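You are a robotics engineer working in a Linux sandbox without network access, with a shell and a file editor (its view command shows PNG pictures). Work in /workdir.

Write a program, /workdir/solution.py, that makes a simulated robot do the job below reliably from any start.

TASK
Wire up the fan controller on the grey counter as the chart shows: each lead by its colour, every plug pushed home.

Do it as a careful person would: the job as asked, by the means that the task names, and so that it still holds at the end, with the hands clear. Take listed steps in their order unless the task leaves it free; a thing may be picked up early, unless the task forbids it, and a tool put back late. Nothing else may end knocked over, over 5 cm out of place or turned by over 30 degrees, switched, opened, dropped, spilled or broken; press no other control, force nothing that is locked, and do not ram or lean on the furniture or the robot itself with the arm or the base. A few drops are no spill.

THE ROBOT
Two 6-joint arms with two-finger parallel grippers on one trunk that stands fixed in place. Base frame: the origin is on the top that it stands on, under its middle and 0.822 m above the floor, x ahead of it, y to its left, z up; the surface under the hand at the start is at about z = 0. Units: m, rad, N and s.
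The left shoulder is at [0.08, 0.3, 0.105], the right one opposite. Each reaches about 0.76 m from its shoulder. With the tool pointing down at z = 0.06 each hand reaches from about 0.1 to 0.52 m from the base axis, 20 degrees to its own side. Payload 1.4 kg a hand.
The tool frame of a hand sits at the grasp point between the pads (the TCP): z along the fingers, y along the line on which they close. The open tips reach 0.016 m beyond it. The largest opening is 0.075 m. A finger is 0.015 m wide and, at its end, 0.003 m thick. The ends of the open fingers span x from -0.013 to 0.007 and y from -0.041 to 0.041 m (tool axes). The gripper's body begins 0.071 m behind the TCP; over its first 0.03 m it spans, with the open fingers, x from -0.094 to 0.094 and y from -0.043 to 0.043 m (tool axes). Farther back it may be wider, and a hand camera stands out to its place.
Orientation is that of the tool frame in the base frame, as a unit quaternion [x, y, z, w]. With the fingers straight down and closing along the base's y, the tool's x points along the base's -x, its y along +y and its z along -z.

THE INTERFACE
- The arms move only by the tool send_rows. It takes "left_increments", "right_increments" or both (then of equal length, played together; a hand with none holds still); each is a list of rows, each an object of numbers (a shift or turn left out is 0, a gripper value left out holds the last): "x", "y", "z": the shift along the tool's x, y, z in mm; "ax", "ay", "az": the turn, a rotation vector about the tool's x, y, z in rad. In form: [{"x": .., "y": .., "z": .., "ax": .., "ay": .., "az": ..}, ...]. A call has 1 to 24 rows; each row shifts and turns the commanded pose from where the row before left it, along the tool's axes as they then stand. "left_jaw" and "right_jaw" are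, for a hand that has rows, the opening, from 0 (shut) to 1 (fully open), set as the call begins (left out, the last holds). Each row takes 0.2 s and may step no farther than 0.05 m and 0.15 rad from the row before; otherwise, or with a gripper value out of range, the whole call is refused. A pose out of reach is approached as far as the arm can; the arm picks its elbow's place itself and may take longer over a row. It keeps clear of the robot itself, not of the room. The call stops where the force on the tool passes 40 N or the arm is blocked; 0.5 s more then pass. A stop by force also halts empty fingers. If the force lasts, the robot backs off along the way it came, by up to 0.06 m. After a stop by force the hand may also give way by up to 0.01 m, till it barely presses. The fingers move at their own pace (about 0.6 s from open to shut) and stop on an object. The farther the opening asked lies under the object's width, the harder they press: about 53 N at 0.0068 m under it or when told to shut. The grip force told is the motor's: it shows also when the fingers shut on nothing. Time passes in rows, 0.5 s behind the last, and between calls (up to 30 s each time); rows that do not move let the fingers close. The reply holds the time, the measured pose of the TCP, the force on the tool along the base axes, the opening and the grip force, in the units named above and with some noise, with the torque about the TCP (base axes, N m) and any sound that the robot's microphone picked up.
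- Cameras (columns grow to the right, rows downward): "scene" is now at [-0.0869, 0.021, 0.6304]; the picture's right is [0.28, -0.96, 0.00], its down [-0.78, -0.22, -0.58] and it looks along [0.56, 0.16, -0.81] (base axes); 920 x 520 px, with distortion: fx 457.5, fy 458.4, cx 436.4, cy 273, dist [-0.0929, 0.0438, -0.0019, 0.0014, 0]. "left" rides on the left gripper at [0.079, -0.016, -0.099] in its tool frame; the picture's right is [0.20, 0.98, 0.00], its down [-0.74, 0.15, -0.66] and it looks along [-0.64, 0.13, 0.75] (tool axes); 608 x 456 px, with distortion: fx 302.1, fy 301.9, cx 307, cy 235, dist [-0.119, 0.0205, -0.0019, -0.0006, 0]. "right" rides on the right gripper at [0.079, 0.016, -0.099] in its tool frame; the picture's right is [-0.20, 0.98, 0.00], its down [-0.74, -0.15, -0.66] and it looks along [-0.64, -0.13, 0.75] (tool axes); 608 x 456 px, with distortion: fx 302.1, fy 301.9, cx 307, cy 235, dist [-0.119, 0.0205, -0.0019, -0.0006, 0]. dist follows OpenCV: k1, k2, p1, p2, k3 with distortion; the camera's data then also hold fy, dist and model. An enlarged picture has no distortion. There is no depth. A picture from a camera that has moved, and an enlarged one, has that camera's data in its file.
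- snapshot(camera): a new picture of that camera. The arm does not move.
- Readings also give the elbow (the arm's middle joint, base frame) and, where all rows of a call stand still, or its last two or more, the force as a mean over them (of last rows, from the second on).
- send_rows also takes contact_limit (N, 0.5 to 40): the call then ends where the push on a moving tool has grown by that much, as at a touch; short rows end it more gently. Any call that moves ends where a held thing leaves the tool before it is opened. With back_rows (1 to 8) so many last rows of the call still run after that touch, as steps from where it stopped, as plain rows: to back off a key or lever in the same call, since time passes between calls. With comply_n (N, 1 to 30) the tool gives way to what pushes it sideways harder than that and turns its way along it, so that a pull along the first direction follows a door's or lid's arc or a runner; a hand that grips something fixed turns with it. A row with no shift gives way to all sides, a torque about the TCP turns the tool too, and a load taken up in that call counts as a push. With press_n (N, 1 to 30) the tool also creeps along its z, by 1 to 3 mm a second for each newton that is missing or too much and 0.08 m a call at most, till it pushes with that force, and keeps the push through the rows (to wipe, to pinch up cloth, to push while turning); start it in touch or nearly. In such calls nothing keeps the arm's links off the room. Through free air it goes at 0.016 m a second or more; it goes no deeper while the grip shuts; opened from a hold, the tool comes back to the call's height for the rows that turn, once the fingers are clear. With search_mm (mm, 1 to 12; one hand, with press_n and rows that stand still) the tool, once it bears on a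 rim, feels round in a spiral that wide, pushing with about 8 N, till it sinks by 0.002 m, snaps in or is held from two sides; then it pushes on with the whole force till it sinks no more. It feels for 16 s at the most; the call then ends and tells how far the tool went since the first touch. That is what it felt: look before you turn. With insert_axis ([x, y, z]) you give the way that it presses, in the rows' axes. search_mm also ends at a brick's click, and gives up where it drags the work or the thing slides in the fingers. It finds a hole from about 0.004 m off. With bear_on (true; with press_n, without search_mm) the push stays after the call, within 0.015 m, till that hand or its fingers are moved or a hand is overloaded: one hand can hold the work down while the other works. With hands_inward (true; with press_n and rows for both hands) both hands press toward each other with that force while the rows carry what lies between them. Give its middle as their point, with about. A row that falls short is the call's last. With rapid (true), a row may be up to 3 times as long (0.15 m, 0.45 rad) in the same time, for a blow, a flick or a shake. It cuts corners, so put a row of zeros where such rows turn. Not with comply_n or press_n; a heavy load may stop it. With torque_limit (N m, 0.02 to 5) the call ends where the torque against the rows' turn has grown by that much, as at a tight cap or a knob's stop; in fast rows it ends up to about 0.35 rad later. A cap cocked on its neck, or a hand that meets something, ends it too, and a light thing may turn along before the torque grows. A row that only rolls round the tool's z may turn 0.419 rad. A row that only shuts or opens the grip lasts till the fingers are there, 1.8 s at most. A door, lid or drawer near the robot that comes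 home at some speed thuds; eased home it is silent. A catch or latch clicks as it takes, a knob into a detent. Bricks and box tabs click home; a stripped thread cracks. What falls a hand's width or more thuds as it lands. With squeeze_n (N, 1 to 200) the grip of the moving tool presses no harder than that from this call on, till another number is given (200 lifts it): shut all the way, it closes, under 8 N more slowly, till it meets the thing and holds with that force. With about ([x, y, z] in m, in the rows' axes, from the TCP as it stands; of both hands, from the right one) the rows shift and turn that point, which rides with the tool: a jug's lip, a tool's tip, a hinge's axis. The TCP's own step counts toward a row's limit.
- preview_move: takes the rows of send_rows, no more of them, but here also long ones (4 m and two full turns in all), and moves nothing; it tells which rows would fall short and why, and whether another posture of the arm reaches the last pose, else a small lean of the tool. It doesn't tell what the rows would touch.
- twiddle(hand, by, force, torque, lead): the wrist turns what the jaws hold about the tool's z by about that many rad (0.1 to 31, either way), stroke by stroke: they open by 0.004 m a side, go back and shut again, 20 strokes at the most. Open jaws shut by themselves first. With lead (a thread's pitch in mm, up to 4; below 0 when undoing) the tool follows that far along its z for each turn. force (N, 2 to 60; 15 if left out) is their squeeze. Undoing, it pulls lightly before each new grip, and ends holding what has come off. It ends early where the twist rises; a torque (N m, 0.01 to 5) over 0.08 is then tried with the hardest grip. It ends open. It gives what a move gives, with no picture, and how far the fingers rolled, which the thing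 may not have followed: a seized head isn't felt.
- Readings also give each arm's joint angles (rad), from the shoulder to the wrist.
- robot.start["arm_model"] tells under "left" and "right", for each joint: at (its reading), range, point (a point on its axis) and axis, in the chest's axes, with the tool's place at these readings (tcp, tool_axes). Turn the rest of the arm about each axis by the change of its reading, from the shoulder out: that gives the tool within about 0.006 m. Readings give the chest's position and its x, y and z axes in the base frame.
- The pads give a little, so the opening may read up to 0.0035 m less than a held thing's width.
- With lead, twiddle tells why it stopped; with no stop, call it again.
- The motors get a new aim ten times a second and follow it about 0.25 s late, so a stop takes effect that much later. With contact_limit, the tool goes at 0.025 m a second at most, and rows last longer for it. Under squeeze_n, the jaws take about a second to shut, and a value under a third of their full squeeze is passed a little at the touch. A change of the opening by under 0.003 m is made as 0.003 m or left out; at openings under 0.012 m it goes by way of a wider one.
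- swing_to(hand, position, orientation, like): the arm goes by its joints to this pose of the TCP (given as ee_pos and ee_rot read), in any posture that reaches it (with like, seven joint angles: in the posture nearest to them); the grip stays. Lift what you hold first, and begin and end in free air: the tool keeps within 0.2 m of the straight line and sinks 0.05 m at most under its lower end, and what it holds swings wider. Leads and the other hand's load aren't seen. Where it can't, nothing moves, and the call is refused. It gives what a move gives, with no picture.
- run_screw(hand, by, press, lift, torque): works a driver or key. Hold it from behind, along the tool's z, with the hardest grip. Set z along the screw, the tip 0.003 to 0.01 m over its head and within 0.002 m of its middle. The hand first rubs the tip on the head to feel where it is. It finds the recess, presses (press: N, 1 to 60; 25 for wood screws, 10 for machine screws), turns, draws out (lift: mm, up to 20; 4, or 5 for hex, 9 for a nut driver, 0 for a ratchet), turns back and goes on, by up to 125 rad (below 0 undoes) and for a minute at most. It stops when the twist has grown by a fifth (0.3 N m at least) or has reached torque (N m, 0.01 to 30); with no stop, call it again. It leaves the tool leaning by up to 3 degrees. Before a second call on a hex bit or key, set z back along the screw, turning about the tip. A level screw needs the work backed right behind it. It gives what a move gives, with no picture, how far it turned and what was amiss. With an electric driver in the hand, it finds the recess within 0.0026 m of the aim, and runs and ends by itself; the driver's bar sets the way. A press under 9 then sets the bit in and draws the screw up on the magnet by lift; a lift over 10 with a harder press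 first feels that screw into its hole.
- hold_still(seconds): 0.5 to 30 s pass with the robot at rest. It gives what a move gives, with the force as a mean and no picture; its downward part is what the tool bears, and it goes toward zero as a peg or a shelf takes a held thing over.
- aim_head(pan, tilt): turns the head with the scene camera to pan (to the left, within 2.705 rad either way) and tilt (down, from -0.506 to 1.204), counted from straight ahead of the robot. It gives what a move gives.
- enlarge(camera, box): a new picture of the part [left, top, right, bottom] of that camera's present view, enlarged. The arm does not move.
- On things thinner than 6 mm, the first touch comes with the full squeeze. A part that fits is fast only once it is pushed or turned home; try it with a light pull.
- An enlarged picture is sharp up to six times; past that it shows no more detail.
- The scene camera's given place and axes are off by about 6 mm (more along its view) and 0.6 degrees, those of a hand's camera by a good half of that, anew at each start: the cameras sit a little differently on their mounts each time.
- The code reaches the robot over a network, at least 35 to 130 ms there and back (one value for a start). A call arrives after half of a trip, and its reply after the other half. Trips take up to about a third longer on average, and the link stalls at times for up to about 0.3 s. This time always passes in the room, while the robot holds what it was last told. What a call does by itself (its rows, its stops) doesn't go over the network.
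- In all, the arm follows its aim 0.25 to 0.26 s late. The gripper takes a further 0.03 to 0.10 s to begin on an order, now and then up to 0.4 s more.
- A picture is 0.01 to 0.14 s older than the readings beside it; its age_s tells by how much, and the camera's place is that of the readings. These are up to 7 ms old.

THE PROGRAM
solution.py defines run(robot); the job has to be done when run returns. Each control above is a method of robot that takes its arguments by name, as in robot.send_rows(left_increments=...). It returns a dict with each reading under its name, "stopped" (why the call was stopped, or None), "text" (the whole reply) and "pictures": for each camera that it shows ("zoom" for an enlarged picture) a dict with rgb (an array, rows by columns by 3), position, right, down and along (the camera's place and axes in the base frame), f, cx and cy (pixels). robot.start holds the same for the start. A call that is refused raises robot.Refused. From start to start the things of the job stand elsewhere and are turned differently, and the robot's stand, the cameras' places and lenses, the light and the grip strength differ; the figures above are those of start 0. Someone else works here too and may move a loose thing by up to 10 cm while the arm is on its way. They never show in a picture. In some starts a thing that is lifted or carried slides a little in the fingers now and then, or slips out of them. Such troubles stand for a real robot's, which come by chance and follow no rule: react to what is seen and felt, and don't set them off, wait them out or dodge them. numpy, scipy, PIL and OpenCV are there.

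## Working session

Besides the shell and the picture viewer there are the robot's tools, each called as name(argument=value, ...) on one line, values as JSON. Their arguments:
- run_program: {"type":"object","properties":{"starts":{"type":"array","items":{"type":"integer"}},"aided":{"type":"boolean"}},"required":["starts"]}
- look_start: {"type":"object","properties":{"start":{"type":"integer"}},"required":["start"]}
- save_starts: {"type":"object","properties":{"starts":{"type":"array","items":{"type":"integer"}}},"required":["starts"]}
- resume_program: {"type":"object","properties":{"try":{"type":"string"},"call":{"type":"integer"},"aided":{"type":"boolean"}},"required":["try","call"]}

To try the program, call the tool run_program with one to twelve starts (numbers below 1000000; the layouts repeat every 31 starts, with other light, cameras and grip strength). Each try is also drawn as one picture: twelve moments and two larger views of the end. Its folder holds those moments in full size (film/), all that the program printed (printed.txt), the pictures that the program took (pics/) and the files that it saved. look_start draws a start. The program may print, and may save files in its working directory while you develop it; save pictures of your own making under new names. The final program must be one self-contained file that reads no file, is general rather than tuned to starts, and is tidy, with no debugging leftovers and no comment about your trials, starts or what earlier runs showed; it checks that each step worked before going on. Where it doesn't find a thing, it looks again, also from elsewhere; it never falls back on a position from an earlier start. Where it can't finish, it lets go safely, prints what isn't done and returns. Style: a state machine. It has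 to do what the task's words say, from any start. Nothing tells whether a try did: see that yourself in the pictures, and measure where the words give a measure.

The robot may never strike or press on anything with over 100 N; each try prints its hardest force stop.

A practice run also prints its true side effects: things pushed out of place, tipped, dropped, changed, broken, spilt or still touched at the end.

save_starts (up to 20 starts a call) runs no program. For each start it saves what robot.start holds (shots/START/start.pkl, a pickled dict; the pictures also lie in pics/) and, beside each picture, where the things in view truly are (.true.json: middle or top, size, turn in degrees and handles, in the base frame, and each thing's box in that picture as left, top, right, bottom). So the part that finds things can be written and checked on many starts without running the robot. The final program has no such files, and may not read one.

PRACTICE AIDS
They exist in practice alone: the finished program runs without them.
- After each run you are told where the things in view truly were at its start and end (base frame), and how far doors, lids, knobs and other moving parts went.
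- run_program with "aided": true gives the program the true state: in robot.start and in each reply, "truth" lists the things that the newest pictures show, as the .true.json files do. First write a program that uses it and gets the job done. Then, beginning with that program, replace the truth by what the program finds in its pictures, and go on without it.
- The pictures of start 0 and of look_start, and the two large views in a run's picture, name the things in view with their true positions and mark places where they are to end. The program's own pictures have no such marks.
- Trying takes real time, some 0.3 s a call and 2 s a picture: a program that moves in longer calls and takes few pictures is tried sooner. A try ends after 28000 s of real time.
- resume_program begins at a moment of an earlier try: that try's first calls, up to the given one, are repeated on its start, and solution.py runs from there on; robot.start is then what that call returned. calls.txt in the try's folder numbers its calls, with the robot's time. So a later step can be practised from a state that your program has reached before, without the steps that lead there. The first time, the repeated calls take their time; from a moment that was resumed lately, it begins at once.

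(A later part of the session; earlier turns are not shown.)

```bash
cd /workdir && ls dev dev/parts && wc -l dev/parts/*.py && cat dev/parts/50_job.py
```

```text
dev:
__pycache__
build.sh
data.py
dbg.py
ed.py
fits.py
full.py
kin.py
l.sh
m.sh
mo.py
mont.py
mot.py
p.sh
parts
parts_043
parts_051
parts_H
rect.py
resume.txt
s.sh
sol.py
sum.sh
swingpics.py
t1.py
t2.py
t3.py
t4.py
t5.py
t6.py
t7.py
v.py
w.py
x1.py
z.py

dev/parts:
00_head.py
10_kin.py
20_vision.py
30_arm.py
40_world.py
50_job.py
  114 dev/parts/00_head.py
  102 dev/parts/10_kin.py
  450 dev/parts/20_vision.py
  209 dev/parts/30_arm.py
  180 dev/parts/40_world.py
  586 dev/parts/50_job.py
 1641 total


# --------------------------------------------------------------------------- the job

class Held:
    """A plug in the fingers (tool frame)."""

    def __init__(self, colour, pose, score):
        self.pose, self.score, self.angle = pose, score, pose[3]
        (self.front,), (self.axis,) = held_pose(pose[None])
        self.tip = self.front + PIN_LENGTH[colour] * self.axis
        self.pivot = self.front - (BODY - 0.002) * self.axis
        self.length = norm(self.tip - self.pivot)

    def standoff(self, lean):
        """How far the pivot is from a wall that the plug leans on, by its tip or by its front."""
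        return max(self.length * np.sin(lean) + 0.0018, norm(self.front - self.pivot) * np.sin(lean) + CORNER_RADIUS)


@dataclass
class Plan:
    """How a plug is to be taken, and where to lay it down if it cannot go straight to its socket."""
    cost: float
    plug: Plug
    grip: Grip
    rest: Plug = None


class Job:
    """The state machine: each state is a method that returns the next one."""

    def __init__(self, robot):
        self.robot = robot
        self.arms = {hand: Arm(robot, hand) for hand in SIDE}
        self.counter = Counter(robot)
        self.attempts = dict.fromkeys(PIN_LENGTH, 0)
        self.colour = self.socket = self.other_end = None
        self.plan = self.arm = self.held = self.fixture = self.ring = self.ring_radius = self.level = self.stroke = None
        self.seating, self.failures = {}, []
        self.turnings = self.approaches = self.jams = 0

    def run(self):
        state = self.prepare
        while state:
            try:
                state = state()
            except (Setback, self.robot.Refused) as trouble:
                print(f"{self.colour} lead, {self.socket}: {trouble}")
                state = self.recover

    # ---- moving about

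    def travel(self, place, axes, **options):
        """Takes the working arm to a pose, clear of everything that stands on the way."""
        arm = self.arm
        way = self.counter.route(arm.hand, arm.posture, arm.solve(place, axes))
        if not arm.follow(way[1:] if arm.parked else way, **options):
            raise Setback("the arm was stopped on its way")

    def park(self, arm):
        """Takes an arm out of the scene camera's sight."""
        if not arm.parked:
            arm.parked = arm.follow([at_height(arm.hand, arm.posture, max(arm.place[2], 0.24)), PARK[arm.hand]], step=0.045)
            arm.told = arm.place, arm.axes

    def use(self, arm):
        """Makes this the working arm, with the other one out of its way."""
        for other in self.arms.values():
            if other is not arm:
                self.park(other)
        self.arm = arm

    # ---- planning

    def awkwardness(self, plug, grip):
        """What it costs to work at a plug with this grip; infinite where the hand cannot get there."""
        place, axes = plug.grasp(grip)
        for shift in (-0.05 * axes[:, 2], 0.04 * UP, 0):
            if (joints := inverse(grip.hand, place + shift, axes, 0.07)) is None:
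                return np.inf
        room = self.counter.clearance(place, axes)
        if room < -0.008:
            return np.inf
        cramped = 1.2 * ramp(room, 0.008, -0.002) + 70 * max(-room, 0) + 0.8 * ramp(joints[2], 2.45, 2.65)
        return cramped + 2.4 * abs(grip.roll) + self.counter.intrusion(place, axes)

    def insertions(self, hand, tilts, margin):
        """Cost, heading and tilt of the ways for this arm to work at the present socket, the best first."""
        socket, options = self.counter.socket(self.socket), []
        home = bearing(shoulder(hand) - socket)
        for turn, tilt in product(np.linspace(-0.8, 0.8, 9), tilts):
            axes = tool_axes(home + turn, -tilt)
            place = socket + REACH * UP - axes @ PINCH
            room = min(self.counter.clearance(place + 0.01 * UP, axes), 0.02)
            if room > margin / 2 and inverse(hand, place + 0.02 * UP - margin * direction(home), axes, 0.1) is not None:
                intrusion = self.counter.intrusion(place, axes, self.socket)
                options.append((0.01 * abs(turn) + 0.06 * tilt + 0.06 * intrusion - room, home + turn, tilt))
        return sorted(options)

    def least_angle(self, hand):
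        """The least angle between fingers and plug with which this arm can work at the present socket."""
        return min(tilt for _, _, tilt in self.insertions(hand, INSERT_TILTS, 0.012))

    def wall(self, hand, angle):
        """The best case wall for standing up a plug held at that angle: a point of its edge, the way in, two tool tilts."""
        counter, options = self.counter, []
        socket, least = counter.socket(self.socket), max(self.least_angle(hand) - 0.07, INSERT_TILTS[2])
        for (edge, normal), last, skew in product(counter.walls(), (least, least + 0.1, least + 0.2), (0, 0.3, -0.3)):
            inward, first = direction(bearing(normal) + skew), max(min(angle - EASY_LEAN, STEEPEST_TILT), last)
            height = OVER_WALL - 0.036 * (1 - np.cos(angle - first))
            poses = [(edge + up * UP - back * inward - axes @ PIVOT, axes) for up, back, tilt in (
                (0.06, 0.02, first), (0.036 * np.cos(angle - first), 0.006, first), (height, 0.055, first),
                (height, 0.025, first), (OVER_WALL + WALL_SLIDE, 0.006, last))
                for axes in [tool_axes(bearing(inward), -tilt)]]
            tether = norm(edge - counter.socket(self.other_end)) if self.other_end in counter.seated else 0
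            if tether > TETHER or angle - first > GREATEST_LEAN or any(inverse(hand, *pose, 0.08) is None for pose in poses):
                continue
            room = min(counter.clearance(place + 0.004 * UP, axes, 0.012) for place, axes in poses)
            if room > 0.004:
                detour = norm(edge - self.arms[hand].place) + 2 * norm(edge - socket) + 2 * norm(edge - shoulder(hand))
                risk = (2 * abs(skew) + 0.3 * ramp(tether, TETHER - 0.07, TETHER) + ramp(room, 0.011, 0.004)
                        + counter.intrusion(*poses[3]) + 0.5 * counter.intrusion(*poses[3], self.socket))
                options.append((detour + risk + 1.5 * last, edge, inward, first, last))
        return min(options, key=lambda option: option[0])[1:] if options else None

    def seating_grips(self):
        """The cost of each hand and angle of grip from which a plug can be brought into the present socket."""
        grips, socket = {}, self.counter.socket(self.socket)
        for hand in SIDE:
            if ways := self.insertions(hand, INSERT_TILTS, 0.012):
                crossing = ramp(self.counter.arch_distance(np.linspace(socket, shoulder(hand), 30)).min(), 0.045, 0.035)
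                grips |= {(hand, angle): 5 * ways[0][0] + crossing + 0.3 * angle
                          for angle in PICK_ANGLES if self.wall(hand, angle)}
        least = min(grips.values(), default=0)
        return {grip: 0.2 + cost - least for grip, cost in grips.items() if cost < least + 0.35}

    def spots(self):
        """Places on the open counter that the present lead can reach, and a measure of the clutter there."""
        counter = self.counter
        grid = lattice(np.arange(0.10, 0.50, 0.025), np.arange(-0.35, 0.58, 0.025), [0.006])
        blocks = np.vstack([CASES, TABS, BACKDROP])
        free = (block_distance(counter.to_panel(grid), blocks) > 0.035) & (block_distance(grid, ROBOT_FEET) > 0.04)
        free &= counter.in_sight(grid)
        if self.other_end in counter.seated:
            free &= norm(grid - counter.socket(self.other_end), axis=1) < TETHER - 0.08
        return grid[free], counter.clutter([colour for colour in PIN_LENGTH if colour != self.colour])

    def resting_poses(self, plug):
        """Cost and pose of the ways for a plug to lie, the cheapest first, and how far its cable will turn it back."""
        spots, clutter = self.spots()
        trailing = spots - plug.centre + 0.14 * direction(plug.heading)
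        haul = norm(spots - plug.centre, axis=1) + 0.25 * ramp(norm(trailing, axis=1), 0.13, 0.03)
        options = []
        for heading in np.radians(np.arange(0, 360, 15)):
            axis, strains = direction(heading), wrap(bearing(trailing.T) - heading)
            crowding = np.max([ramp(clutter(spots + along * axis), 0.02, 0.008)
                               for along in (0.02, 0, -0.02, -0.04)], axis=0)
            costs = haul + 0.08 * abs(strains) + 0.03 * abs(wrap(heading - plug.heading)) + 0.15 * crowding
            options += [(cost, Plug(spot, axis), 0.8 * strain) for cost, spot, strain in zip(costs, spots, strains)]
        return sorted(options, key=lambda option: option[0])

    def ready(self, plug):
        """Whether a hand can easily take a plug that lies like this and seat it."""
        return any(self.awkwardness(plug, Grip(hand, np.pi / 2 - angle)) < 0.05 for hand, angle in list(self.seating)[::-1])

    def lay_plan(self, plug, grip, poses):
        """The cheapest way to lay a plug, held in this grip, where it can be taken for seating; None if there is none."""
        for share in (1, 0):
            for cost, rest, spring in poses:
                turns = np.linspace(min(share * spring, 0) - 0.3, max(share * spring, 0) + 0.3, 4)
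                if self.awkwardness(rest, replace(grip, roll=0)) < 0.05 and all(
                        self.ready(Plug(rest.centre, direction(rest.heading + turn))) for turn in turns):
                    return Plan(1.1 - 0.3 * share + cost, plug, grip, rest)
        return None

    def plans(self, plug):
        """Ways to get this plug into a hand that can seat it; what has failed at this place costs more."""
        def effort(grip):
            return self.awkwardness(plug, grip) + sum(
                0.15 + 0.25 * (grip.hand == other.hand and grip.flipped == other.flipped) + 0.3 * (grip == other)
                for centre, other in self.failures if norm(centre - plug.centre) < 0.015)

        found = [Plan(cost + effort(grip := Grip(hand, tilt, roll)), plug, grip)
                 for (hand, angle), cost in self.seating.items() for roll in PICK_ROLLS
                 if abs(tilt := np.pi / 2 - plug.dip - angle) < 0.6]
        if all(plan.cost > 0.9 for plan in found):
            poses = self.resting_poses(plug)
            for hand, flipped in product(SIDE, (False, True)):
                grip = min((Grip(hand, tilt, roll, flipped) for tilt in np.radians([0, 15, -15, 30, -30])
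                            for roll in PICK_ROLLS), key=effort)
                if effort(grip) < np.inf and (plan := self.lay_plan(plug, grip, poses)):
                    found.append(replace(plan, cost=plan.cost + effort(grip)))
        return [plan for plan in found if plan.cost < np.inf]

    def lookout(self, point):
        """The arm and posture whose camera looks at this point from near and along the rows, high over the leads."""
        options = []
        for arm, turn, tilt, back, aside in product(self.arms.values(), np.linspace(-1.8, 1.8, 9), np.linspace(-0.6, 0.9, 5),
                                                    np.arange(-0.1, 0.4, 0.05), np.linspace(-0.12, 0.12, 5)):
            place = point + [-back, aside, LOOKOUT_HEIGHT]
            axes = tool_axes(bearing(shoulder(arm.hand) - place) + turn, tilt)
            if (joints := inverse(arm.hand, place, axes, 0.05)) is not None:
                sight = point - place - axes @ arm.lens.origin
                off_middle = norm(arm.lens.axes @ axes.T @ unit(sight) - [0, -0.15, 1])
                crowding = ramp(self.counter.clearance(place, axes), 0.04, 0.02) + ramp(joints[2], 2.3, 2.6)
                options.append((norm(sight[:2]) + abs(sight[0]) + max(off_middle, 0.2) + crowding, arm, joints))
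        return min(options, key=lambda option: option[0])[1:]

    def failed_at(self, plug):
        """How often a plug was tried for at this place."""
        return sum(norm(centre - plug.centre) < 0.015 for centre, _ in self.failures)

    def choose(self, plugs):
        """Decides which of these plugs to take, and how; the state that takes it, or None."""
        plans = [plan for plug in plugs for plan in self.plans(plug)]
        if not plans:
            return None
        self.plan = min(plans, key=lambda plan: plan.cost - 6 * min(plan.plug.score, 0.8))
        self.use(self.arms[self.plan.grip.hand])
        self.held, self.turnings, self.approaches = None, 0, 0
        return self.pick

    # ---- looking with the hand camera

    def sight_plug(self, expected, width, *ranges):
        """The loose plug that is expected; it is sought within these ranges of place, heading and depth in turn."""
        view = self.arm.look_at(expected.centre, width)
        mask, found = view.colour_map(self.colour, self.arm.grey, True), []
        for reach, turn, depth in ranges:
            found.append(Plug(*fit_loose_plug(view, mask, self.colour, expected.centre, expected.axis, reach, turn, depth)))
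            if found[-1].score > 0.82:
                break
        return max(found, key=lambda plug: plug.score)

    def sight_held(self, usual, doubt, width=180):
        """Fits the plug in the fingers in a close picture, which it returns."""
        arm = self.arm
        if not arm.holds_plug():
            raise Setback("the plug has left the fingers")
        view = arm.look(held_pose(usual[None] - [0.004, 0, 0, 0, 0, 0])[0][0], width)
        mask = view.colour_map(self.colour, arm.grey, True)
        fit = fit_held_plug(view, mask, self.colour, usual, doubt)
        if fit[1] < (self.held.score - 0.12 if self.held else 0.8):
            other = fit_held_plug(view, mask, self.colour, usual, DOUBT_SLIPPED)
            fit = other if other[1] > max(fit[1] + 0.12, 0.72) else fit
        if fit[1] > 0.55:
            self.held = Held(self.colour, *fit)
        elif doubt is not DOUBT_FIRM:
            raise Setback("the plug is not properly in the fingers")
        return view

    def sight_socket(self, doubt, width=180):
        """Fits the held plug and the socket's ring, whose face also tells the true vertical; False if the ring is hidden."""
        view = self.sight_held(self.held.pose, DOUBT_FIRM, width)
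        arm, held = self.arm, self.held
        hidden = np.zeros(view.rgb.shape[:2], np.uint8)
        corners = np.hstack(ridge_points(view, held.front[None], held.axis[None], held.pose[5:], (0, BODY)))[0]
        cv2.fillConvexPoly(hidden, cv2.convexHull(corners.astype(np.int32)), 1)
< truncated lines 311-339 >
...return self.to_hole[2]

    @property
    def miss(self):
        return norm(self.to_hole[:2])

    @property
    def sunk(self):
        """How deep the pin looks to be in the hole and how far beside it, whatever their distances from the camera."""
        axis, sight = self.axes @ self.held.axis, self.ring - self.camera
        along, _, aside = np.linalg.solve(np.column_stack([axis, sight, unit(np.cross(axis, sight))]), self.to_hole)
        return -along, abs(aside)

    @property
    def way_in(self):
        """Straight down; after a jam a little to and fro in the one direction that the camera judges less well."""
        return unit(0.07 * (0, 0, 1, -1)[self.jams % 4] * direction(bearing(self.axes[:, 0])) - UP)

    @property
    def lean(self):
        """How far the pin points from its way in."""
        return norm(self.axes @ self.held.axis - self.way_in)

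    # ---- states

    def prepare(self):
        for arm in self.arms.values():
            arm.calibrate()
            self.park(arm)
        for pan, tilt in ((0.28, 0.98), (0.2, 0.9), (0.36, 1.04)):
            self.counter.aim(pan, tilt)
            if self.counter.find_devices():
                return self.survey
        print("Not done: the controller and its devices were not found.")
        return None

    def survey(self):
        """Sees which plugs are in their sockets, chooses the next empty one and finds a plug for it."""
        counter = self.counter
        for arm in self.arms.values():
            self.park(arm)
        counter.photograph()
        for name in [name for name in counter.seated if counter.emptiness(name) > 1.7]:
            print(f"The plug in {name} has come out.")
            del counter.seated[name]
        empty = [(colour, socket, other) for colour, *ends in WIRING for socket, other in (ends, ends[::-1])
                 if socket not in counter.seated and self.attempts[colour] < 20]
        if not empty:
            return self.finish
        self.colour, self.socket, self.other_end = min(empty, key=lambda entry: self.attempts[entry[0]] // 14)
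        self.attempts[self.colour] += 1
        self.seating = self.seating_grips()
        plugs = counter.loose_plugs(self.colour, counter.view, counter.colour_map(self.colour), counter.grey)
        return self.choose([plug for plug in plugs if self.failed_at(plug) < 4]) or self.search

    def search(self):
        """Looks for the plug with the hand cameras, from above and behind the cases."""
        counter = self.counter
        stations = counter.to_base([(0.11, 0.17, 0), (0.11, 0, 0), (0.11, -0.24, 0), (-0.1, 0.22, 0), (-0.1, -0.15, 0)])
        for station in sorted(stations, key=lambda station: norm(station - counter.socket(self.socket))):
            arm, posture = self.lookout(station)
            self.use(arm)
            if not arm.follow([at_height(arm.hand, arm.posture, LOOKOUT_HEIGHT + 0.02), posture]):
                raise Setback("the arm was stopped on its way")
            view = arm.look_round()
            grey = arm.grey * np.median(view.rgb) / arm.grey.mean()
            if state := self.choose(counter.loose_plugs(self.colour, view, view.colour_map(self.colour, grey), grey)):
                return state
        self.attempts[self.colour] += 3
        raise Setback("no plug is seen where a hand can take it")

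    def pick(self):
        """Comes down over the plug in steps, looking each time, and takes it near its rear end."""
        arm, planned, grip = self.arm, self.plan.plug, self.plan.grip
        expected = Plug(arm.own_place(planned.centre), planned.axis)
        place, axes = expected.grasp(grip)
        self.travel(place - 0.05 * axes[:, 2], axes, opening=PICK_OPENING)
        plug = self.sight_plug(expected, 400, (0.024, 0.6, 0.005), (0.06, np.pi, 0.01))
        shift = plug.centre - expected.centre
        found = Plug(planned.centre + shift * (norm(shift) > 0.018), plug.axis)
        awkward = self.awkwardness(found, grip) > self.awkwardness(planned, grip) + 0.3
        if plug.score > 0.63 and planned.score < 1 and (awkward or plug.axis @ planned.axis < 0.95):
            if state := self.choose([found]):
                return state
        self.failures.append((planned.centre, grip))
        for height, width in ((0.022, 220), (0.012, 200), (0.012, 200), (0.012, 200)):
            if plug.score < 0.63:
                raise Setback("the plug is not where it was")
            place, axes = plug.grasp(grip)
            above = arm.told[0] + (place - arm.place) * [1, 1, 0], axes @ arm.axes.T @ arm.told[1]
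            if not arm.play([above, (above[0] + (place[2] + height - arm.place[2]) * UP, above[1])], 0.012,
                            rest=1, opening=PICK_OPENING):
                raise Setback("the hand cannot get to the plug")
            if height < 0.02:
                arm.lower(place - 0.004 * UP)
            seen = self.sight_plug(plug, width, (0.012, 0.3, 0.003), (0.025, 0.6, 0.008))
            plug = seen if seen.score > 0.6 or height > 0.02 else plug
            if height < 0.02:
                error = plug.grasp(grip)[0] - arm.place
                if error[2] > -0.0035 and abs(error @ plug.axis) < 0.0035 and norm(error[:2]) < 0.006:
                    break
                if -0.013 < error[2] < -0.0035:
                    arm.grip(2 * PICK_OPENING)  # wipes aside what lies under a finger
                arm.shift(0.014 * UP)
        else:
            raise Setback("the fingers do not get down round the plug")
        arm.grip(0, squeeze_n=FIRM_GRIP)
        if not arm.holds_plug():
            raise Setback("the fingers missed the plug")
        if norm(offset := plug.centre - planned.centre) < 0.03:
            arm.offsets.append((planned.centre, offset))
        arm.rise(0.04)
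        if self.plan.rest:
            return self.lay_down
        self.sight_held(np.array([REACH - 0.001, -0.004, 0, np.pi / 2 - grip.tilt - plug.dip, 0, 0]), DOUBT_TAKEN)
        return self.stand

    def lay_down(self):
        """Puts the plug where a hand can take it for seating."""
        arm, plan = self.arm, self.plan
        place, axes = plan.rest.grasp(replace(plan.grip, roll=0))
        place = arm.own_place(place)
        self.travel(place + 0.04 * UP, axes)
        arm.lower(place)
        arm.grip(PICK_OPENING)
        arm.rise(0.05)
        return self.survey

    def stand(self):
        """Unless the plug stands upright enough in the fingers, feels for a case's top with it and dips it by the wall."""
        arm, held = self.arm, self.held
        if not (0.010 < held.pose[0] < 0.027 and abs(held.pose[1] + 0.003) < 0.009):
            raise Setback("the plug sits badly in the fingers")
        if held.angle < min(self.least_angle(arm.hand) + 0.35 + 0.07 * self.turnings, STEEPEST_TILT + 0.04):
            return self.carry
        self.turnings += 1
        self.fixture = self.wall(arm.hand, held.angle)
        if self.turnings > 4 or not self.fixture:
            raise Setback("the plug cannot be stood up in the fingers")
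        edge, inward, tilt, _ = self.fixture
        axes, spot = tool_axes(bearing(inward), -tilt), arm.own_place(edge) + 0.014 * inward
        self.travel(spot + 0.035 * UP - axes @ held.tip, axes)
        arm.steer(held.tip, spot + 0.014 * UP, step=0.008)
        touched = not arm.lower(arm.place - 0.03 * UP)
        place, axes = arm.place, arm.axes
        arm.shift(0.012 * UP, rest=1)
        self.sight_held(held.pose, DOUBT_TAKEN)  # the touch turns it a little
        held = self.held
        if touched:
            spot[2] = (place + axes @ held.tip)[2] + 0.001
        arm.steer(held.tip, spot + 0.008 * UP - 0.034 * inward, step=0.008)
        arm.steer(held.tip, spot + (OVER_WALL - held.length) * UP - 0.034 * inward, step=0.006)
        self.fixture = spot[2], *self.fixture[1:]
        return self.swing

    def swing(self):
        """Leads the hand over the plug's tip in a light grip, so that the wall swings the plug upright."""
        arm, held = self.arm, self.held
        top, inward, first, last = self.fixture
        for count in range(8):
            before = arm.where(held.tip)
            arm.shift(0.007 * inward + np.clip(top + OVER_WALL - held.length - before[2], -0.003, 0.003) * UP,
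                      step=0.004, rest=1)
            if count and (arm.where(held.tip) - before) @ inward < 0.003:
                break
        start, lean = arm.where(held.pivot), np.arcsin(arm.axes @ held.axis @ inward)
        wall = start + held.standoff(lean) * inward + (top + OVER_WALL - held.length - start[2]) * UP
        arm.shift(-0.005 * inward, step=0.004)
        arm.grip(0, squeeze_n=LIGHT_GRIP)
        for done, part in ((0, 0.3), (0.3, 0.55), (0.55, 0.75), (0.75, 0.9), (0.9, 1), (1, 1)):
            turn = Rotation.from_rotvec((part - done) * (first - last) * np.cross(inward, UP)).as_matrix()
            left = lean * (1 - part)
            height = held.length * np.cos(left) + WALL_SLIDE * min(0.2 + part, 1)
            arm.steer(held.pivot, wall - held.standoff(left) * inward + height * UP, turn, 0.003)
        arm.grip(0, squeeze_n=FIRM_GRIP)
        arm.shift(-0.012 * inward)
        arm.rise(0.035)
        self.sight_held(held.pose + [0.002, -0.002, 0, last + 0.1 - held.angle, 0, 0], DOUBT_TAKEN)
        return self.stand

    def carry(self):
        """Brings the plug over its socket."""
        arm, socket = self.arm, self.counter.socket(self.socket)
        self.ring, self.ring_radius, self.level = arm.own_place(socket), RING_RADIUS, np.eye(3)
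        self.jams = 0
        ways = self.insertions(arm.hand, [self.held.angle], 0)
        if not ways:
            raise Setback("the socket is out of reach with this grip")
        axes = tool_axes(ways[0][1], -self.held.angle)
        for aside in (0, 0.016, -0.016):
            self.travel(self.ring + 0.04 * UP + aside * axes[:, 1] - axes @ self.held.tip, axes)
            arm.settle(-0.012 * UP)
            if self.sight_socket(RING_SOUGHT, 330):
                break
        else:
            raise Setback("the socket is not seen under the plug")
        self.sight_held(self.held.pose, DOUBT_TAKEN / 2)
        arm.offsets.append((socket, self.ring - socket))
        return self.aim

    def aim(self):
        """Brings the pin's tip over the hole and sets the plug straight; corrections shrink where the arm overshoots."""
        arm, gain, last = self.arm, 1.0, np.zeros(3)
        self.approaches += 1
        if self.approaches > 10:
            raise Setback("the plug does not go in")
        for count in range(8):
            if self.held.angle > STEEPEST_TILT + 0.1:
                return self.stand
            if self.held.angle < INSERT_TILTS[0] - 0.15:
                raise Setback("the plug has folded in the fingers")
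            straight = self.lean < 0.025 + 0.004 * count
            if count and straight and self.miss < 0.0007 + 0.0001 * count and -0.007 < self.depth < -0.001:
                break
            turn = np.eye(3) if straight else turn_between(self.axes @ self.held.axis, self.way_in)
            error = self.to_hole + (0.004 if self.depth > -0.018 else 0.008) * UP
            if error @ last < -0.3 * (last @ last):
                gain = max(0.6 * gain, 0.4)
            swing = (np.eye(3) - turn) @ self.axes @ self.held.tip
            arm.settle(gain * error + swing, turn)
            if not self.sight_socket(RING_KNOWN if count or self.approaches > 1 else RING_NEARED):
                return self.carry
            last = error
        return self.enter

    def enter(self):
        """Lowers the pin into the hole; one that rests on the rim looks sunk too, but sinks no deeper under a push."""
        stroke = self.stroke = Stroke(self.arm, self.held.tip, -self.depth)
        stroke.advance(5, TOUCH_FORCE)
        seen = self.sight_socket(RING_KNOWN)
        before, aside = self.sunk
        if not seen or before > -0.001 and aside < 0.0013:
            stroke.advance(4, max(ENTRY_FORCE, stroke.force + 3))
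            seen &= self.sight_socket(RING_KNOWN)
            sunk, aside = self.sunk
            if not seen or stroke.snapped or aside < 0.0015 and sunk > np.clip(before + 0.001, 0.002, 0.005):
                return self.push
        if stroke.touched and self.lean < 0.1:
            self.gauge_ring()
        return self.withdraw

    def push(self):
        """Pushes the plug home: till it has snapped in, or its body is down on the ring, and it stands firm."""
        stroke = self.stroke
        for _ in range(6):
            firm = stroke.advance(3, GREATEST_FORCE)
            if firm and (stroke.snapped or self.sight_socket(RING_KNOWN)
                         and self.sunk[0] > PIN_LENGTH[self.colour] - 0.0008 and self.sunk[1] < 0.001):
                self.counter.seated[self.socket] = self.colour
                return self.release
            if firm or not stroke.snapped and self.sight_socket(RING_KNOWN) and self.lean > 0.14:
                break
        self.jams += 1
        return self.withdraw

    def withdraw(self):
        """Lifts the pin off the socket; after a jam, high enough for a fresh look at the whole plug."""
        arm, stroke = self.arm, self.stroke
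        jammed = self.sunk[0] > 0.004 or self.lean > 0.1
        for rise in (0.014, 0.024) if jammed else (0.001, 0.008, 0.014):
            arm.play([(stroke.start + rise * UP, stroke.axes)], 0.003, rest=2)
            if self.sight_socket(*(RING_SOUGHT, 280) if jammed else (RING_KNOWN,)) and self.depth < -0.002:
                break
        if jammed:
            self.sight_held(self.held.pose, DOUBT_TAKEN)
        return self.aim

    def release(self):
        arm = self.arm
        self.stroke.ease()
        arm.grip(PICK_OPENING)
        arm.shift(-0.08 * arm.axes[:, 2], step=0.01, contact_limit=5)
        return self.survey

    def recover(self):
        """Lifts the hand clear; a plug that it still holds goes back on the open counter."""
        arm, plan = self.arm, self.plan
        if not arm or arm.parked:
            return self.survey
        if arm.holds_plug() and not plan.rest:
            arm.grip(0, squeeze_n=FIRM_GRIP)
            arm.rise(0.04, 0.005)
            here = Plug(arm.place * [1, 1, 0], direction(bearing(arm.axes[:, 0])))
            self.plan = self.lay_plan(here, Grip(arm.hand, 0.55), self.resting_poses(here))
            if self.plan:
                return self.lay_down
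        arm.grip(PICK_OPENING, squeeze_n=FIRM_GRIP)
        arm.rise(0.04)
        return self.survey

    def finish(self):
        for arm in self.arms.values():
            self.park(arm)
        missing = [socket for socket in SOCKETS if socket not in self.counter.seated]
        print("Not done: no plug is home in " + ", ".join(missing) if missing else "All twelve plugs are home.")
        return None


def run(robot):
    Job(robot).run()
```

```bash
cd /workdir && cat dev/parts/00_head.py dev/parts/10_kin.py dev/parts/30_arm.py
```

```text
"""Wires the fan controller: each plug is picked up, stood upright in the fingers and pushed into its socket."""
import re
from dataclasses import dataclass, replace
from itertools import permutations, product

import cv2
import numpy as np
from numpy.linalg import norm
from scipy.spatial.transform import Rotation

# The chart, in an order that keeps the finished arches of cable on the far side of the working arm.
WIRING = [("red", "controller POWER", "battery POWER"), ("blue", "controller FAN", "blower FAN"),
          ("white", "controller ALARM", "buzzer ALARM"), ("green", "controller MEAT", "hub MEAT"),
          ("yellow", "controller PIT", "hub PIT"), ("orange", "battery LIGHT", "grill LIGHT")]

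# The leads: hue range in degrees, and the measures of their plugs.
HUES = {"red": (-14, 12), "orange": (17, 35), "yellow": (39, 76), "green": (115, 160), "blue": (205, 240)}
PIN_LENGTH = {"yellow": 0.014, "green": 0.014, "white": 0.014, "blue": 0.0095, "red": 0.0095, "orange": 0.0095}
PIN_RADIUS = {"yellow": 0.00175, "green": 0.00175, "white": 0.00175, "blue": 0.00275, "red": 0.00275, "orange": 0.00275}
TAPER, TIP_SHARE = 0.0019, 0.55  # the length of a pin's tapered end, and what is left of its radius there
BODY, RADIUS, CORNER_RADIUS, CHAMFER = 0.028, 0.0056, 0.006, 0.00065
BOOT = [(-0.029, 0.0039), (-0.037, 0.0029)]  # two places along the boot, from the body's front, and its radii there
TETHER = 0.35  # how far from its seated end a lead's free plug may be taken

# The screwed-down devices, measured from the controller's middle socket: sockets (x, y), blocks (x0, x1, y0, y1, top).
RING_RADIUS, TOP = 0.0095, 0.040
SOCKETS = {
    "controller PIT": (0, 0.1), "controller MEAT": (0, 0.05), "controller ALARM": (0, 0),
    "controller FAN": (0, -0.05), "controller POWER": (0, -0.1),
    "hub PIT": (0.1825, 0.249), "hub MEAT": (0.1825, 0.193), "buzzer ALARM": (0.1825, 0.0705),
    "blower FAN": (0.1825, -0.0595), "battery POWER": (0.1825, -0.1915), "battery LIGHT": (0.1825, -0.2475),
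    "grill LIGHT": (0.1825, -0.369)}
CASES = np.array([(-0.034, 0.075, -0.124, 0.124, TOP), (0.149, 0.222, 0.162, 0.279, TOP),
                  (0.149, 0.222, 0.033, 0.107, TOP), (0.149, 0.222, -0.099, -0.018, TOP),
                  (0.149, 0.222, -0.278, -0.160, TOP), (0.149, 0.222, -0.405, -0.331, TOP)])
TABS = np.array([(0.008, 0.032, -0.146, 0.146, 0.005), (0.173, 0.198, -0.427, 0.301, 0.005)])
BACKDROP = np.array([(0.230, 0.290, 0.239, 0.259, 0.135), (0.230, 0.290, 0.183, 0.203, 0.135),  # probes
                     (0.222, 0.262, 0.048, 0.092, 0.07), (0.222, 0.295, -0.138, -0.020, 0.045),  # beacon, blower
                     (0.220, 0.290, -0.379, -0.359, 0.14), (0.265, 0.325, -0.397, -0.341, 0.135),  # lamp
                     (0.285, 0.400, -0.300, 0.220, 0.50)])  # chart

# The robot: links, joint ranges, and what stands on the counter (base frame).
SIDE = {"left": 1, "right": -1}
UPPER_ARM, FOREARM, FOREARM_BEND, WRIST, HAND = 0.264, 0.2522, 0.2403, 0.074, np.array([0.044, 0.0, 0.166])
JOINT_LOW = np.array([-2.58, -1.535, 0.55, -1.535, -1.535, -2.059])
JOINT_HIGH = np.array([2.58, 2.059, 3.054, 1.535, 1.535, 2.059])
WRIST_STIFFNESS = np.array([13.0, 11.0, 9.0])
JOINT_LAG = np.array([2.0, 5.0, 4.0, 9.0, 9.0, 8.0]) / 1000  # how far friction leaves a joint behind its command
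PARK = {"left": np.array([1.45, 0.25, 1.1, 1.3, 0.0, 0.0]), "right": np.array([-0.9, -0.2, 1.5, 1.4, 0.0, 0.0])}
ROBOT_FEET = np.array([(0.0, 0.125, 0.24, 0.36, 0.165), (0.0, 0.125, -0.36, -0.24, 0.165),
                       (0.02, 0.10, 0.20, 0.40, 0.02), (0.02, 0.10, -0.40, -0.20, 0.02),
                       (-0.10, 0.07, -0.07, 0.07, 0.70)])

# The hand (tool frame): edges of an open finger, balls (x, y, z, radius) that fill a finger and the rest.
FINGER_EDGES = np.array([
    [[0.0045, 0.0373, 0.0158], [-0.0036, 0.0373, 0.0159]], [[-0.0033, 0.0373, 0.0164], [-0.0134, 0.0375, 0.0061]],
    [[0.0072, 0.0368, 0.0152], [0.0070, 0.0387, -0.0199]], [[0.0072, 0.0402, 0.0144], [0.0069, 0.0442, -0.0069]]])
FINGER_ENDS = np.array(list(product((-0.013, 0.007), (-0.012, 0.012), (0.016,))))  # their corners as they come down round a plug
FINGER_BALLS = np.vstack([[(0.001, 0.002, 0.011, 0.004), (0.001, 0.004, -0.020, 0.006), (-0.003, 0.012, -0.050, 0.012)],
                          np.linspace((-0.012, 0.002, 0.001, 0.004), (-0.086, 0.008, -0.068, 0.006), 7)])
HAND_BALLS = np.array([(x, y, -0.092, 0.02) for x in (-0.074, -0.044, -0.012) for y in (-0.023, 0.023)]
                      + [(-0.044, 0, -0.13, 0.04), (-0.044, 0, -0.18, 0.04), (0.04, 0, -0.11, 0.02),
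                         (0.088, -0.012, -0.11, 0.02), (0.088, 0.012, -0.11, 0.02)])
PINCH = np.array([0.001, 0.0, 0.011])  # where the pads hold a plug
REACH = 0.0215  # how far the plug's body is to stand out from there
FULL_OPENING, PICK_OPENING = 0.075, 0.020
LIGHT_GRIP, FIRM_GRIP = 2, 200
LOOKOUT_HEIGHT = 0.18
TOUCH_FORCE, ENTRY_FORCE, HOME_FORCE, GREATEST_FORCE = 4.5, 11, 15, 27
PICK_ANGLES = np.radians([35, 46, 57, 66, 76, 88])  # between the fingers and a plug as it is taken
PICK_ROLLS = (0, 0.25, -0.25)
INSERT_TILTS = np.radians(np.arange(11, 37, 3))
STEEPEST_TILT, EASY_LEAN, GREATEST_LEAN = np.radians([40, 34, 60])
PIVOT = np.array([-0.005, 0.0, 0.011])  # about where the rear end of its body lies, on which it turns in a light grip
OVER_WALL, WALL_SLIDE = 0.009, 0.006  # the pivot's height over a wall's edge, and how far the tip is drawn up the wall

# How far off a held plug may be from the expected reach, offset, side, angle and slew.
DOUBT_TAKEN = np.array([0.005, 0.004, 0.001, 0.18, 0.025])
DOUBT_FIRM = np.array([0.0007, 0.0007, 0.001, 0.03, 0.025])
DOUBT_SLIPPED = np.array([0.007, 0.005, 0.001, 0.60, 0.025])

# How far off a socket's ring may be from where it is expected: across the view, along it and in lean.
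RING_SOUGHT, RING_NEARED, RING_KNOWN = (0.026, 0.015, 0.14), (0.007, 0.006, 0.04), (0.007, 0.002, 0.012)

UP = np.array([0.0, 0.0, 1.0])


class Setback(Exception):
    """A step did not work; the job goes on from a fresh look."""


def unit(vectors):
    return vectors / np.maximum(norm(vectors, axis=-1, keepdims=True), 1e-12)


def ramp(values, zero, one):
    return np.clip((values - zero) / (one - zero), 0, 1)


def wrap(angle):
    return (angle + np.pi) % (2 * np.pi) - np.pi


def lattice(*values):
    """Every combination of these values, one to a row."""
    return np.stack(np.meshgrid(*values), axis=-1).reshape(-1, len(values))


def bearing(vector):
    return np.arctan2(vector[1], vector[0])


def direction(heading, rise=0.0):
    return np.stack([np.cos(heading) * np.cos(rise), np.sin(heading) * np.cos(rise), np.sin(rise) + 0 * heading], axis=-1)


# --------------------------------------------------------------------------- kinematics

def about(axis, angle):
    """Rotation about the x (0), y (1) or z (2) axis."""
    i, j = (axis + 1) % 3, (axis + 2) % 3
    matrix = np.eye(3)
    matrix[i, i] = matrix[j, j] = np.cos(angle)
    matrix[j, i], matrix[i, j] = np.sin(angle), -np.sin(angle)
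    return matrix


def turn_between(start, end):
    """The shortest rotation that takes one direction to another."""
    axis = np.cross(start, end)
    return Rotation.from_rotvec(unit(axis) * np.arctan2(norm(axis), start @ end)).as_matrix()


def tool_axes(heading, tilt):
    """Fingers down with the camera's side toward heading; a positive tilt raises the camera."""
    return about(2, heading) @ about(1, -tilt) @ about(0, np.pi)


def shoulder(hand):
    return np.array([0.06, 0.3 * SIDE[hand], 0.105])


def forward(hand, joints):
    swing, lift, elbow, pitch, yaw, roll = joints
    reach = sum(length * np.array([np.sin(angle), 0, np.cos(angle)]) for length, angle in (
        (UPPER_ARM, lift), (FOREARM, lift + elbow - FOREARM_BEND), (WRIST, lift + elbow + pitch)))
    axes = about(2, swing) @ about(1, lift + elbow + pitch) @ about(0, yaw) @ about(2, roll)
    return shoulder(hand) + about(2, swing) @ (reach + [0.02, 0, 0]) + axes @ HAND, axes


def inverse(hand, place, axes, spare=0.0):
    """Joint angles for a tool pose, or None unless every joint has that much to spare."""
    wrist = place - axes @ HAND - shoulder(hand)
    swing = bearing(wrist)
    local = about(2, -swing) @ axes
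    pitch = np.arctan2(local[0, 2], local[2, 2]) % (2 * np.pi)
    out, up = norm(wrist[:2]) - 0.02 - WRIST * np.sin(pitch), wrist[2] - WRIST * np.cos(pitch)
    cosine = (out ** 2 + up ** 2 - UPPER_ARM ** 2 - FOREARM ** 2) / (2 * UPPER_ARM * FOREARM)
    if abs(cosine) > 1 or norm(wrist[:2]) < 0.07:
        return None
    bend = np.arccos(cosine)
    lift = np.arctan2(out, up) - np.arctan2(FOREARM * np.sin(bend), UPPER_ARM + FOREARM * cosine)
    joints = np.array([swing, lift, bend + FOREARM_BEND, pitch - lift - bend - FOREARM_BEND,
                       np.arcsin(np.clip(-local[1, 2], -1, 1)), np.arctan2(local[1, 0], local[1, 1])])
    return joints if np.all((joints > JOINT_LOW + spare) & (joints < JOINT_HIGH - spare)) else None


def jacobian(hand, joints, point):
    """How a point of the tool moves with each joint."""
    places = np.array([place + axes @ point for place, axes in (
        forward(hand, joints + 1e-5 * step) for step in np.eye(7, 6))])
    return (places[:6] - places[6]).T / 1e-5


def moved(hand, joints, place):
    """The same arm with its tool at this place, or None; the hand swings outward no more than it must."""
    yaw, roll = np.clip(joints, JOINT_LOW + 0.06, JOINT_HIGH - 0.06)[4:]
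    wrist, out = about(0, yaw) @ about(2, roll), (place - shoulder(hand))[:2]
    swing = bearing(out) - np.arcsin(np.clip((wrist @ HAND)[1] / norm(out), -1, 1))
    postures = (inverse(hand, place, about(2, swing) @ about(1, slant) @ wrist, 0.05)
                for slant in joints[1:4].sum() - np.arange(0, 1.6, 0.04))
    return next((posture for posture in postures if posture is not None), None)


def at_height(hand, joints, height):
    """The same arm with its tool straight above or below, as near to that height as it gets."""
    x, y, z = forward(hand, joints)[0]
    postures = (moved(hand, joints, np.array([x, y, level])) for level in np.linspace(height, z, 8))
    return next((posture for posture in postures if posture is not None), joints)


def steps_through(postures, count):
    """Postures at even steps along the straight lines of the joints through these ones."""
    return [start + (end - start) * part / count for start, end in zip(postures, postures[1:])
            for part in range(count)] + [postures[-1]]


def link_points(hand, joints):
    """Points along the upper arm and the forearm."""
    place, axes = forward(hand, joints)
    elbow = shoulder(hand) + about(2, joints[0]) @ [0.02 + UPPER_ARM * np.sin(joints[1]), 0, UPPER_ARM * np.cos(joints[1])]
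    return np.array(steps_through([shoulder(hand), elbow, place - axes @ HAND], 12))


def hand_balls(place, axes, opening):
    """Centres and radii of balls that fill the hand."""
    finger = FINGER_BALLS + [0, opening / 2, 0, 0]
    balls = np.vstack([finger, finger * [1, -1, 1, 1], HAND_BALLS])
    return place + balls[:, :3] @ axes.T, balls[:, 3]


def block_distance(points, blocks):
    """Distance of each point from the nearest block."""
    low = np.column_stack([blocks[:, 0], blocks[:, 2], -np.ones(len(blocks))])
    outside = np.maximum(low - points[..., None, :], points[..., None, :] - blocks[:, [1, 3, 4]])
    return (norm(np.maximum(outside, 0), axis=-1) + np.minimum(outside.max(axis=-1), 0)).min(axis=-1)


# --------------------------------------------------------------------------- the arms

def enlarge(robot, camera, box):
    reply = robot.enlarge(camera=camera, box=[int(round(edge)) for edge in box])
    return View.of(reply["pictures"]["zoom"])


def mosaic(robot, camera, low, high):
    """The part of a camera's view between two corners, taken in four enlargements."""
    size = (high - low) * 0.51
    return stitch([enlarge(robot, camera, [*corner, *(corner + size)]) for corner in product(*zip(low, high - size))])


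class Arm:
    """One arm: its readings, the pose that it was last told, and its hand camera."""

    def __init__(self, robot, hand):
        self.robot, self.hand = robot, hand
        self.heard = ""
        self.read(robot.start)
        self.told = self.place, self.axes
        picture = robot.start["pictures"][hand]
        lens = View.of(picture)
        self.lens = View(lens.rgb, (lens.origin - self.place) @ self.axes, lens.axes @ self.axes, lens.focal, lens.centre)
        self.grey = None
        self.offsets = []  # places as the scene camera gave them, and how far off this hand found them
        self.parked = False

    def read(self, reply):
        hand, side = self.hand, SIDE[self.hand]
        self.place = np.array(reply[hand + "_ee_pos"], float)
        self.axes = Rotation.from_quat(reply[hand + "_ee_rot"]).as_matrix()
        self.force = np.array(reply[hand + "_wrist_force"], float)
        self.opening = reply[hand + "_gripper_width"]
        angles = reply[hand + "_joint angles"]
        self.joints = np.array([-side * angles[0], angles[1], angles[3], angles[4],
                                -side * (angles[5] - np.pi / 2), -side * angles[6]])
        self.stopped = reply.get("stopped")
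        self.heard += "".join(line for line in reply.get("text", "").splitlines() if line.startswith("heard"))

    @property
    def posture(self):
        """The joint angles that the arm was last told."""
        joints = inverse(self.hand, *self.told, -0.5)
        return self.joints if joints is None else joints

    def play(self, poses, step, rest=0, opening=None, **options):
        """Leads the tool along straight lines through poses; False if it was stopped or fell short."""
        if opening is not None:
            options[self.hand + "_jaw"] = opening / FULL_OPENING
        path = [self.told]
        for place, axes in poses:
            start, start_axes = path[-1]
            turn = Rotation.from_matrix(start_axes.T @ axes).as_rotvec()
            count = int(np.ceil(max(norm(place - start) / step, norm(turn) / 0.14)))
            path += [(start + (place - start) * part, start_axes @ Rotation.from_rotvec(turn * part).as_matrix())
                     for part in np.arange(1, count + 1) / max(count, 1)]
        path += path[-1:] * rest
        return all(self.send(path[first:first + 25], options) for first in range(0, len(path) - 1, 24))

    def send(self, path, options):
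        rows = [dict(zip(("x", "y", "z", "ax", "ay", "az"), map(float, [
            *(end[0] - start[0]) @ start[1] * 1000, *Rotation.from_matrix(start[1].T @ end[1]).as_rotvec()])))
                for start, end in zip(path, path[1:])]
        reply = self.robot.send_rows(**{self.hand + "_increments": rows}, **options)
        self.read(reply)
        self.told, self.parked = path[-1], False
        if "out of reach" in reply["text"]:
            self.told = self.place, self.axes
            return False
        if self.stopped:
            named = re.search(r"stopped in row (\d+)", reply["text"])
            row = max(int(named[1]), 1) if named else len(rows)
            (start, _), (end, axes) = path[row - 1:row + 1]
            line = unit(end - start)
            self.told = end + line * (line @ (self.place - end)), axes
        return not self.stopped

    def shift(self, offset, turn=np.eye(3), step=0.02, **options):
        """Shifts and turns the told pose (base axes)."""
        return self.play([(self.told[0] + offset, turn @ self.told[1])], step, **options)

    def rise(self, height, step=0.01):
        """Lifts the tool; the hand swings outward where the wrist could not follow otherwise."""
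        return self.follow([at_height(self.hand, self.posture, self.told[0][2] + height)], step)

    def where(self, point):
        """Where the readings put a point of the tool."""
        return self.place + self.axes @ point

    def steer(self, point, goal, turn=np.eye(3), step=0.004):
        """Takes a point of the tool from where the readings put it to a goal."""
        return self.shift(goal - self.place - turn @ self.axes @ point, turn, step, rest=1)

    def lower(self, place):
        """Lowers the tool toward a place in short steps; False if it comes to bear on something."""
        resting, way = self.force[2], place - self.place
        count = int(np.ceil(norm(way) / 0.004))
        for _ in range(count):
            if not self.shift(way / count) or self.force[2] - resting > TOUCH_FORCE:
                return False
        return True

    def grip(self, opening, **options):
        self.play([], 1, rest=4, opening=opening, **options)

    def follow(self, postures, step=0.03, **options):
        """Goes through postures along straight lines of the joints."""
        poses = []
        for start, end in zip([self.posture, *postures], postures):
            for count in range(1, 200):
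                leg = [forward(self.hand, start + (end - start) * part / count) for part in range(count + 1)]
                if all(norm(a[0] - b[0]) < step and np.trace(a[1].T @ b[1]) > 1 + 2 * np.cos(0.13)
                       for a, b in zip(leg, leg[1:])):
                    break
            poses += leg[1:]
        return self.play(poses, step, **options)

    def solve(self, place, axes):
        joints = inverse(self.hand, place, axes, -0.05)
        if joints is None:
            raise Setback("the place is out of reach")
        return joints

    def settle(self, offset, turn=np.eye(3)):
        """Shifts and turns the tool finely: each joint arrives as if the hand sank, so that it always lags alike."""
        place, axes = self.told[0] + offset, turn @ self.told[1]
        joints = self.solve(place, axes)
        rising = self.solve(place + 0.006 * UP, axes) - joints
        run_up = np.where(rising < -1e-6, -1, 1) * np.maximum(abs(rising), 2.5 * JOINT_LAG)
        return self.follow([joints + run_up, joints], step=0.004, rest=2)

    def bear(self, place, axes, point, force):
        """Goes toward a pose with the soft wrist braced for a downward push of a point of the tool."""
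        joints = self.solve(place, axes)
        joints[3:] -= force * jacobian(self.hand, joints, point)[2, 3:] / WRIST_STIFFNESS
        return self.follow([joints], step=0.003, rest=1)

    def own_place(self, place):
        """Where this arm's readings will put a place that the scene camera gave."""
        weights = [1 / (0.05 ** 2 + norm(place - seen) ** 2) for seen, _ in self.offsets]
        return place + sum(weight * offset for weight, (_, offset) in zip(weights, self.offsets)) / (5 + sum(weights))

    def holds_plug(self):
        return 0.0075 < self.opening < 0.0135

    def look(self, point, width):
        """An enlargement round a point (tool frame), that many of the camera's pixels wide; a view in the tool frame."""
        size = np.array(self.lens.rgb.shape[1::-1], float)
        half = size * min(width / size[0], 1) / 2
        middle = np.clip(self.lens.project(point), half, size - half)
        view = enlarge(self.robot, self.hand, [*(middle - half), *(middle + half)])
        return View(view.rgb, self.lens.origin, self.lens.axes, view.focal, view.centre)

    def in_base(self, view, axes):
        return View(view.rgb, self.place + axes @ view.origin, view.axes @ axes.T, view.focal, view.centre)

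    def look_at(self, point, width):
        return self.in_base(self.look((point - self.place) @ self.axes, width), self.axes)

    def look_round(self):
        """All that the hand camera sees, in the base frame."""
        view = mosaic(self.robot, self.hand, np.zeros(2), np.array(self.lens.rgb.shape[1::-1]))
        return self.in_base(View(view.rgb, self.lens.origin, self.lens.axes, view.focal, view.centre), self.axes)

    def calibrate(self):
        """Finds the hand camera's true place and the counter's colour in it, over three backgrounds."""
        side, views, greys = SIDE[self.hand], [], []
        for x, y in ((0.30, 0.28), (0.27, 0.26), (0.24, 0.24), (0.27, 0.20), (0.30, 0.16)):
            place, axes = np.array([x, y * side, 0.13]), tool_axes(-side * 1.9, 0.15)
            self.follow([self.solve(place, axes)], opening=FULL_OPENING)
            views.append(self.look(PINCH, 270))
            greys.append(np.median(views[-1].rgb[:150].reshape(-1, 3), axis=0))
            if len(views) >= 2:
                origin, score = fit_hand_camera(views)
                if score > 0.55:
                    self.lens.origin = origin
                    break
        self.grey = np.median(greys, axis=0)


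class Stroke:
    """A straight push of a pin's tip, down from where the arm stands, in steps of two millimetres."""

    def __init__(self, arm, tip, gap):
        self.arm, self.tip, self.travel = arm, tip, gap - 0.001
        (self.start, self.axes), self.resting = arm.told, arm.force[2]
        self.force, self.touched, arm.heard = 0, False, ""

    @property
    def snapped(self):
        return "snap" in self.arm.heard

    def advance(self, steps, limit):
        """Goes on by that many steps at most; True if the force has reached its limit. A snap lowers the limit."""
        for _ in range(steps):
            self.travel += 0.002
            self.arm.bear(self.start - self.travel * UP, self.axes, self.tip, (self.force + 3) * self.touched)
            self.force = self.arm.force[2] - self.resting
            self.touched |= self.force > TOUCH_FORCE
            if self.arm.stopped or self.force > min(limit, HOME_FORCE if self.snapped else limit):
                return True
        return False

    def ease(self):
        """Takes the load off and leaves the pin where it is."""
        self.arm.bear(self.start - (self.travel - 0.0005 * self.force) * UP, self.axes, self.tip, 0)
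```

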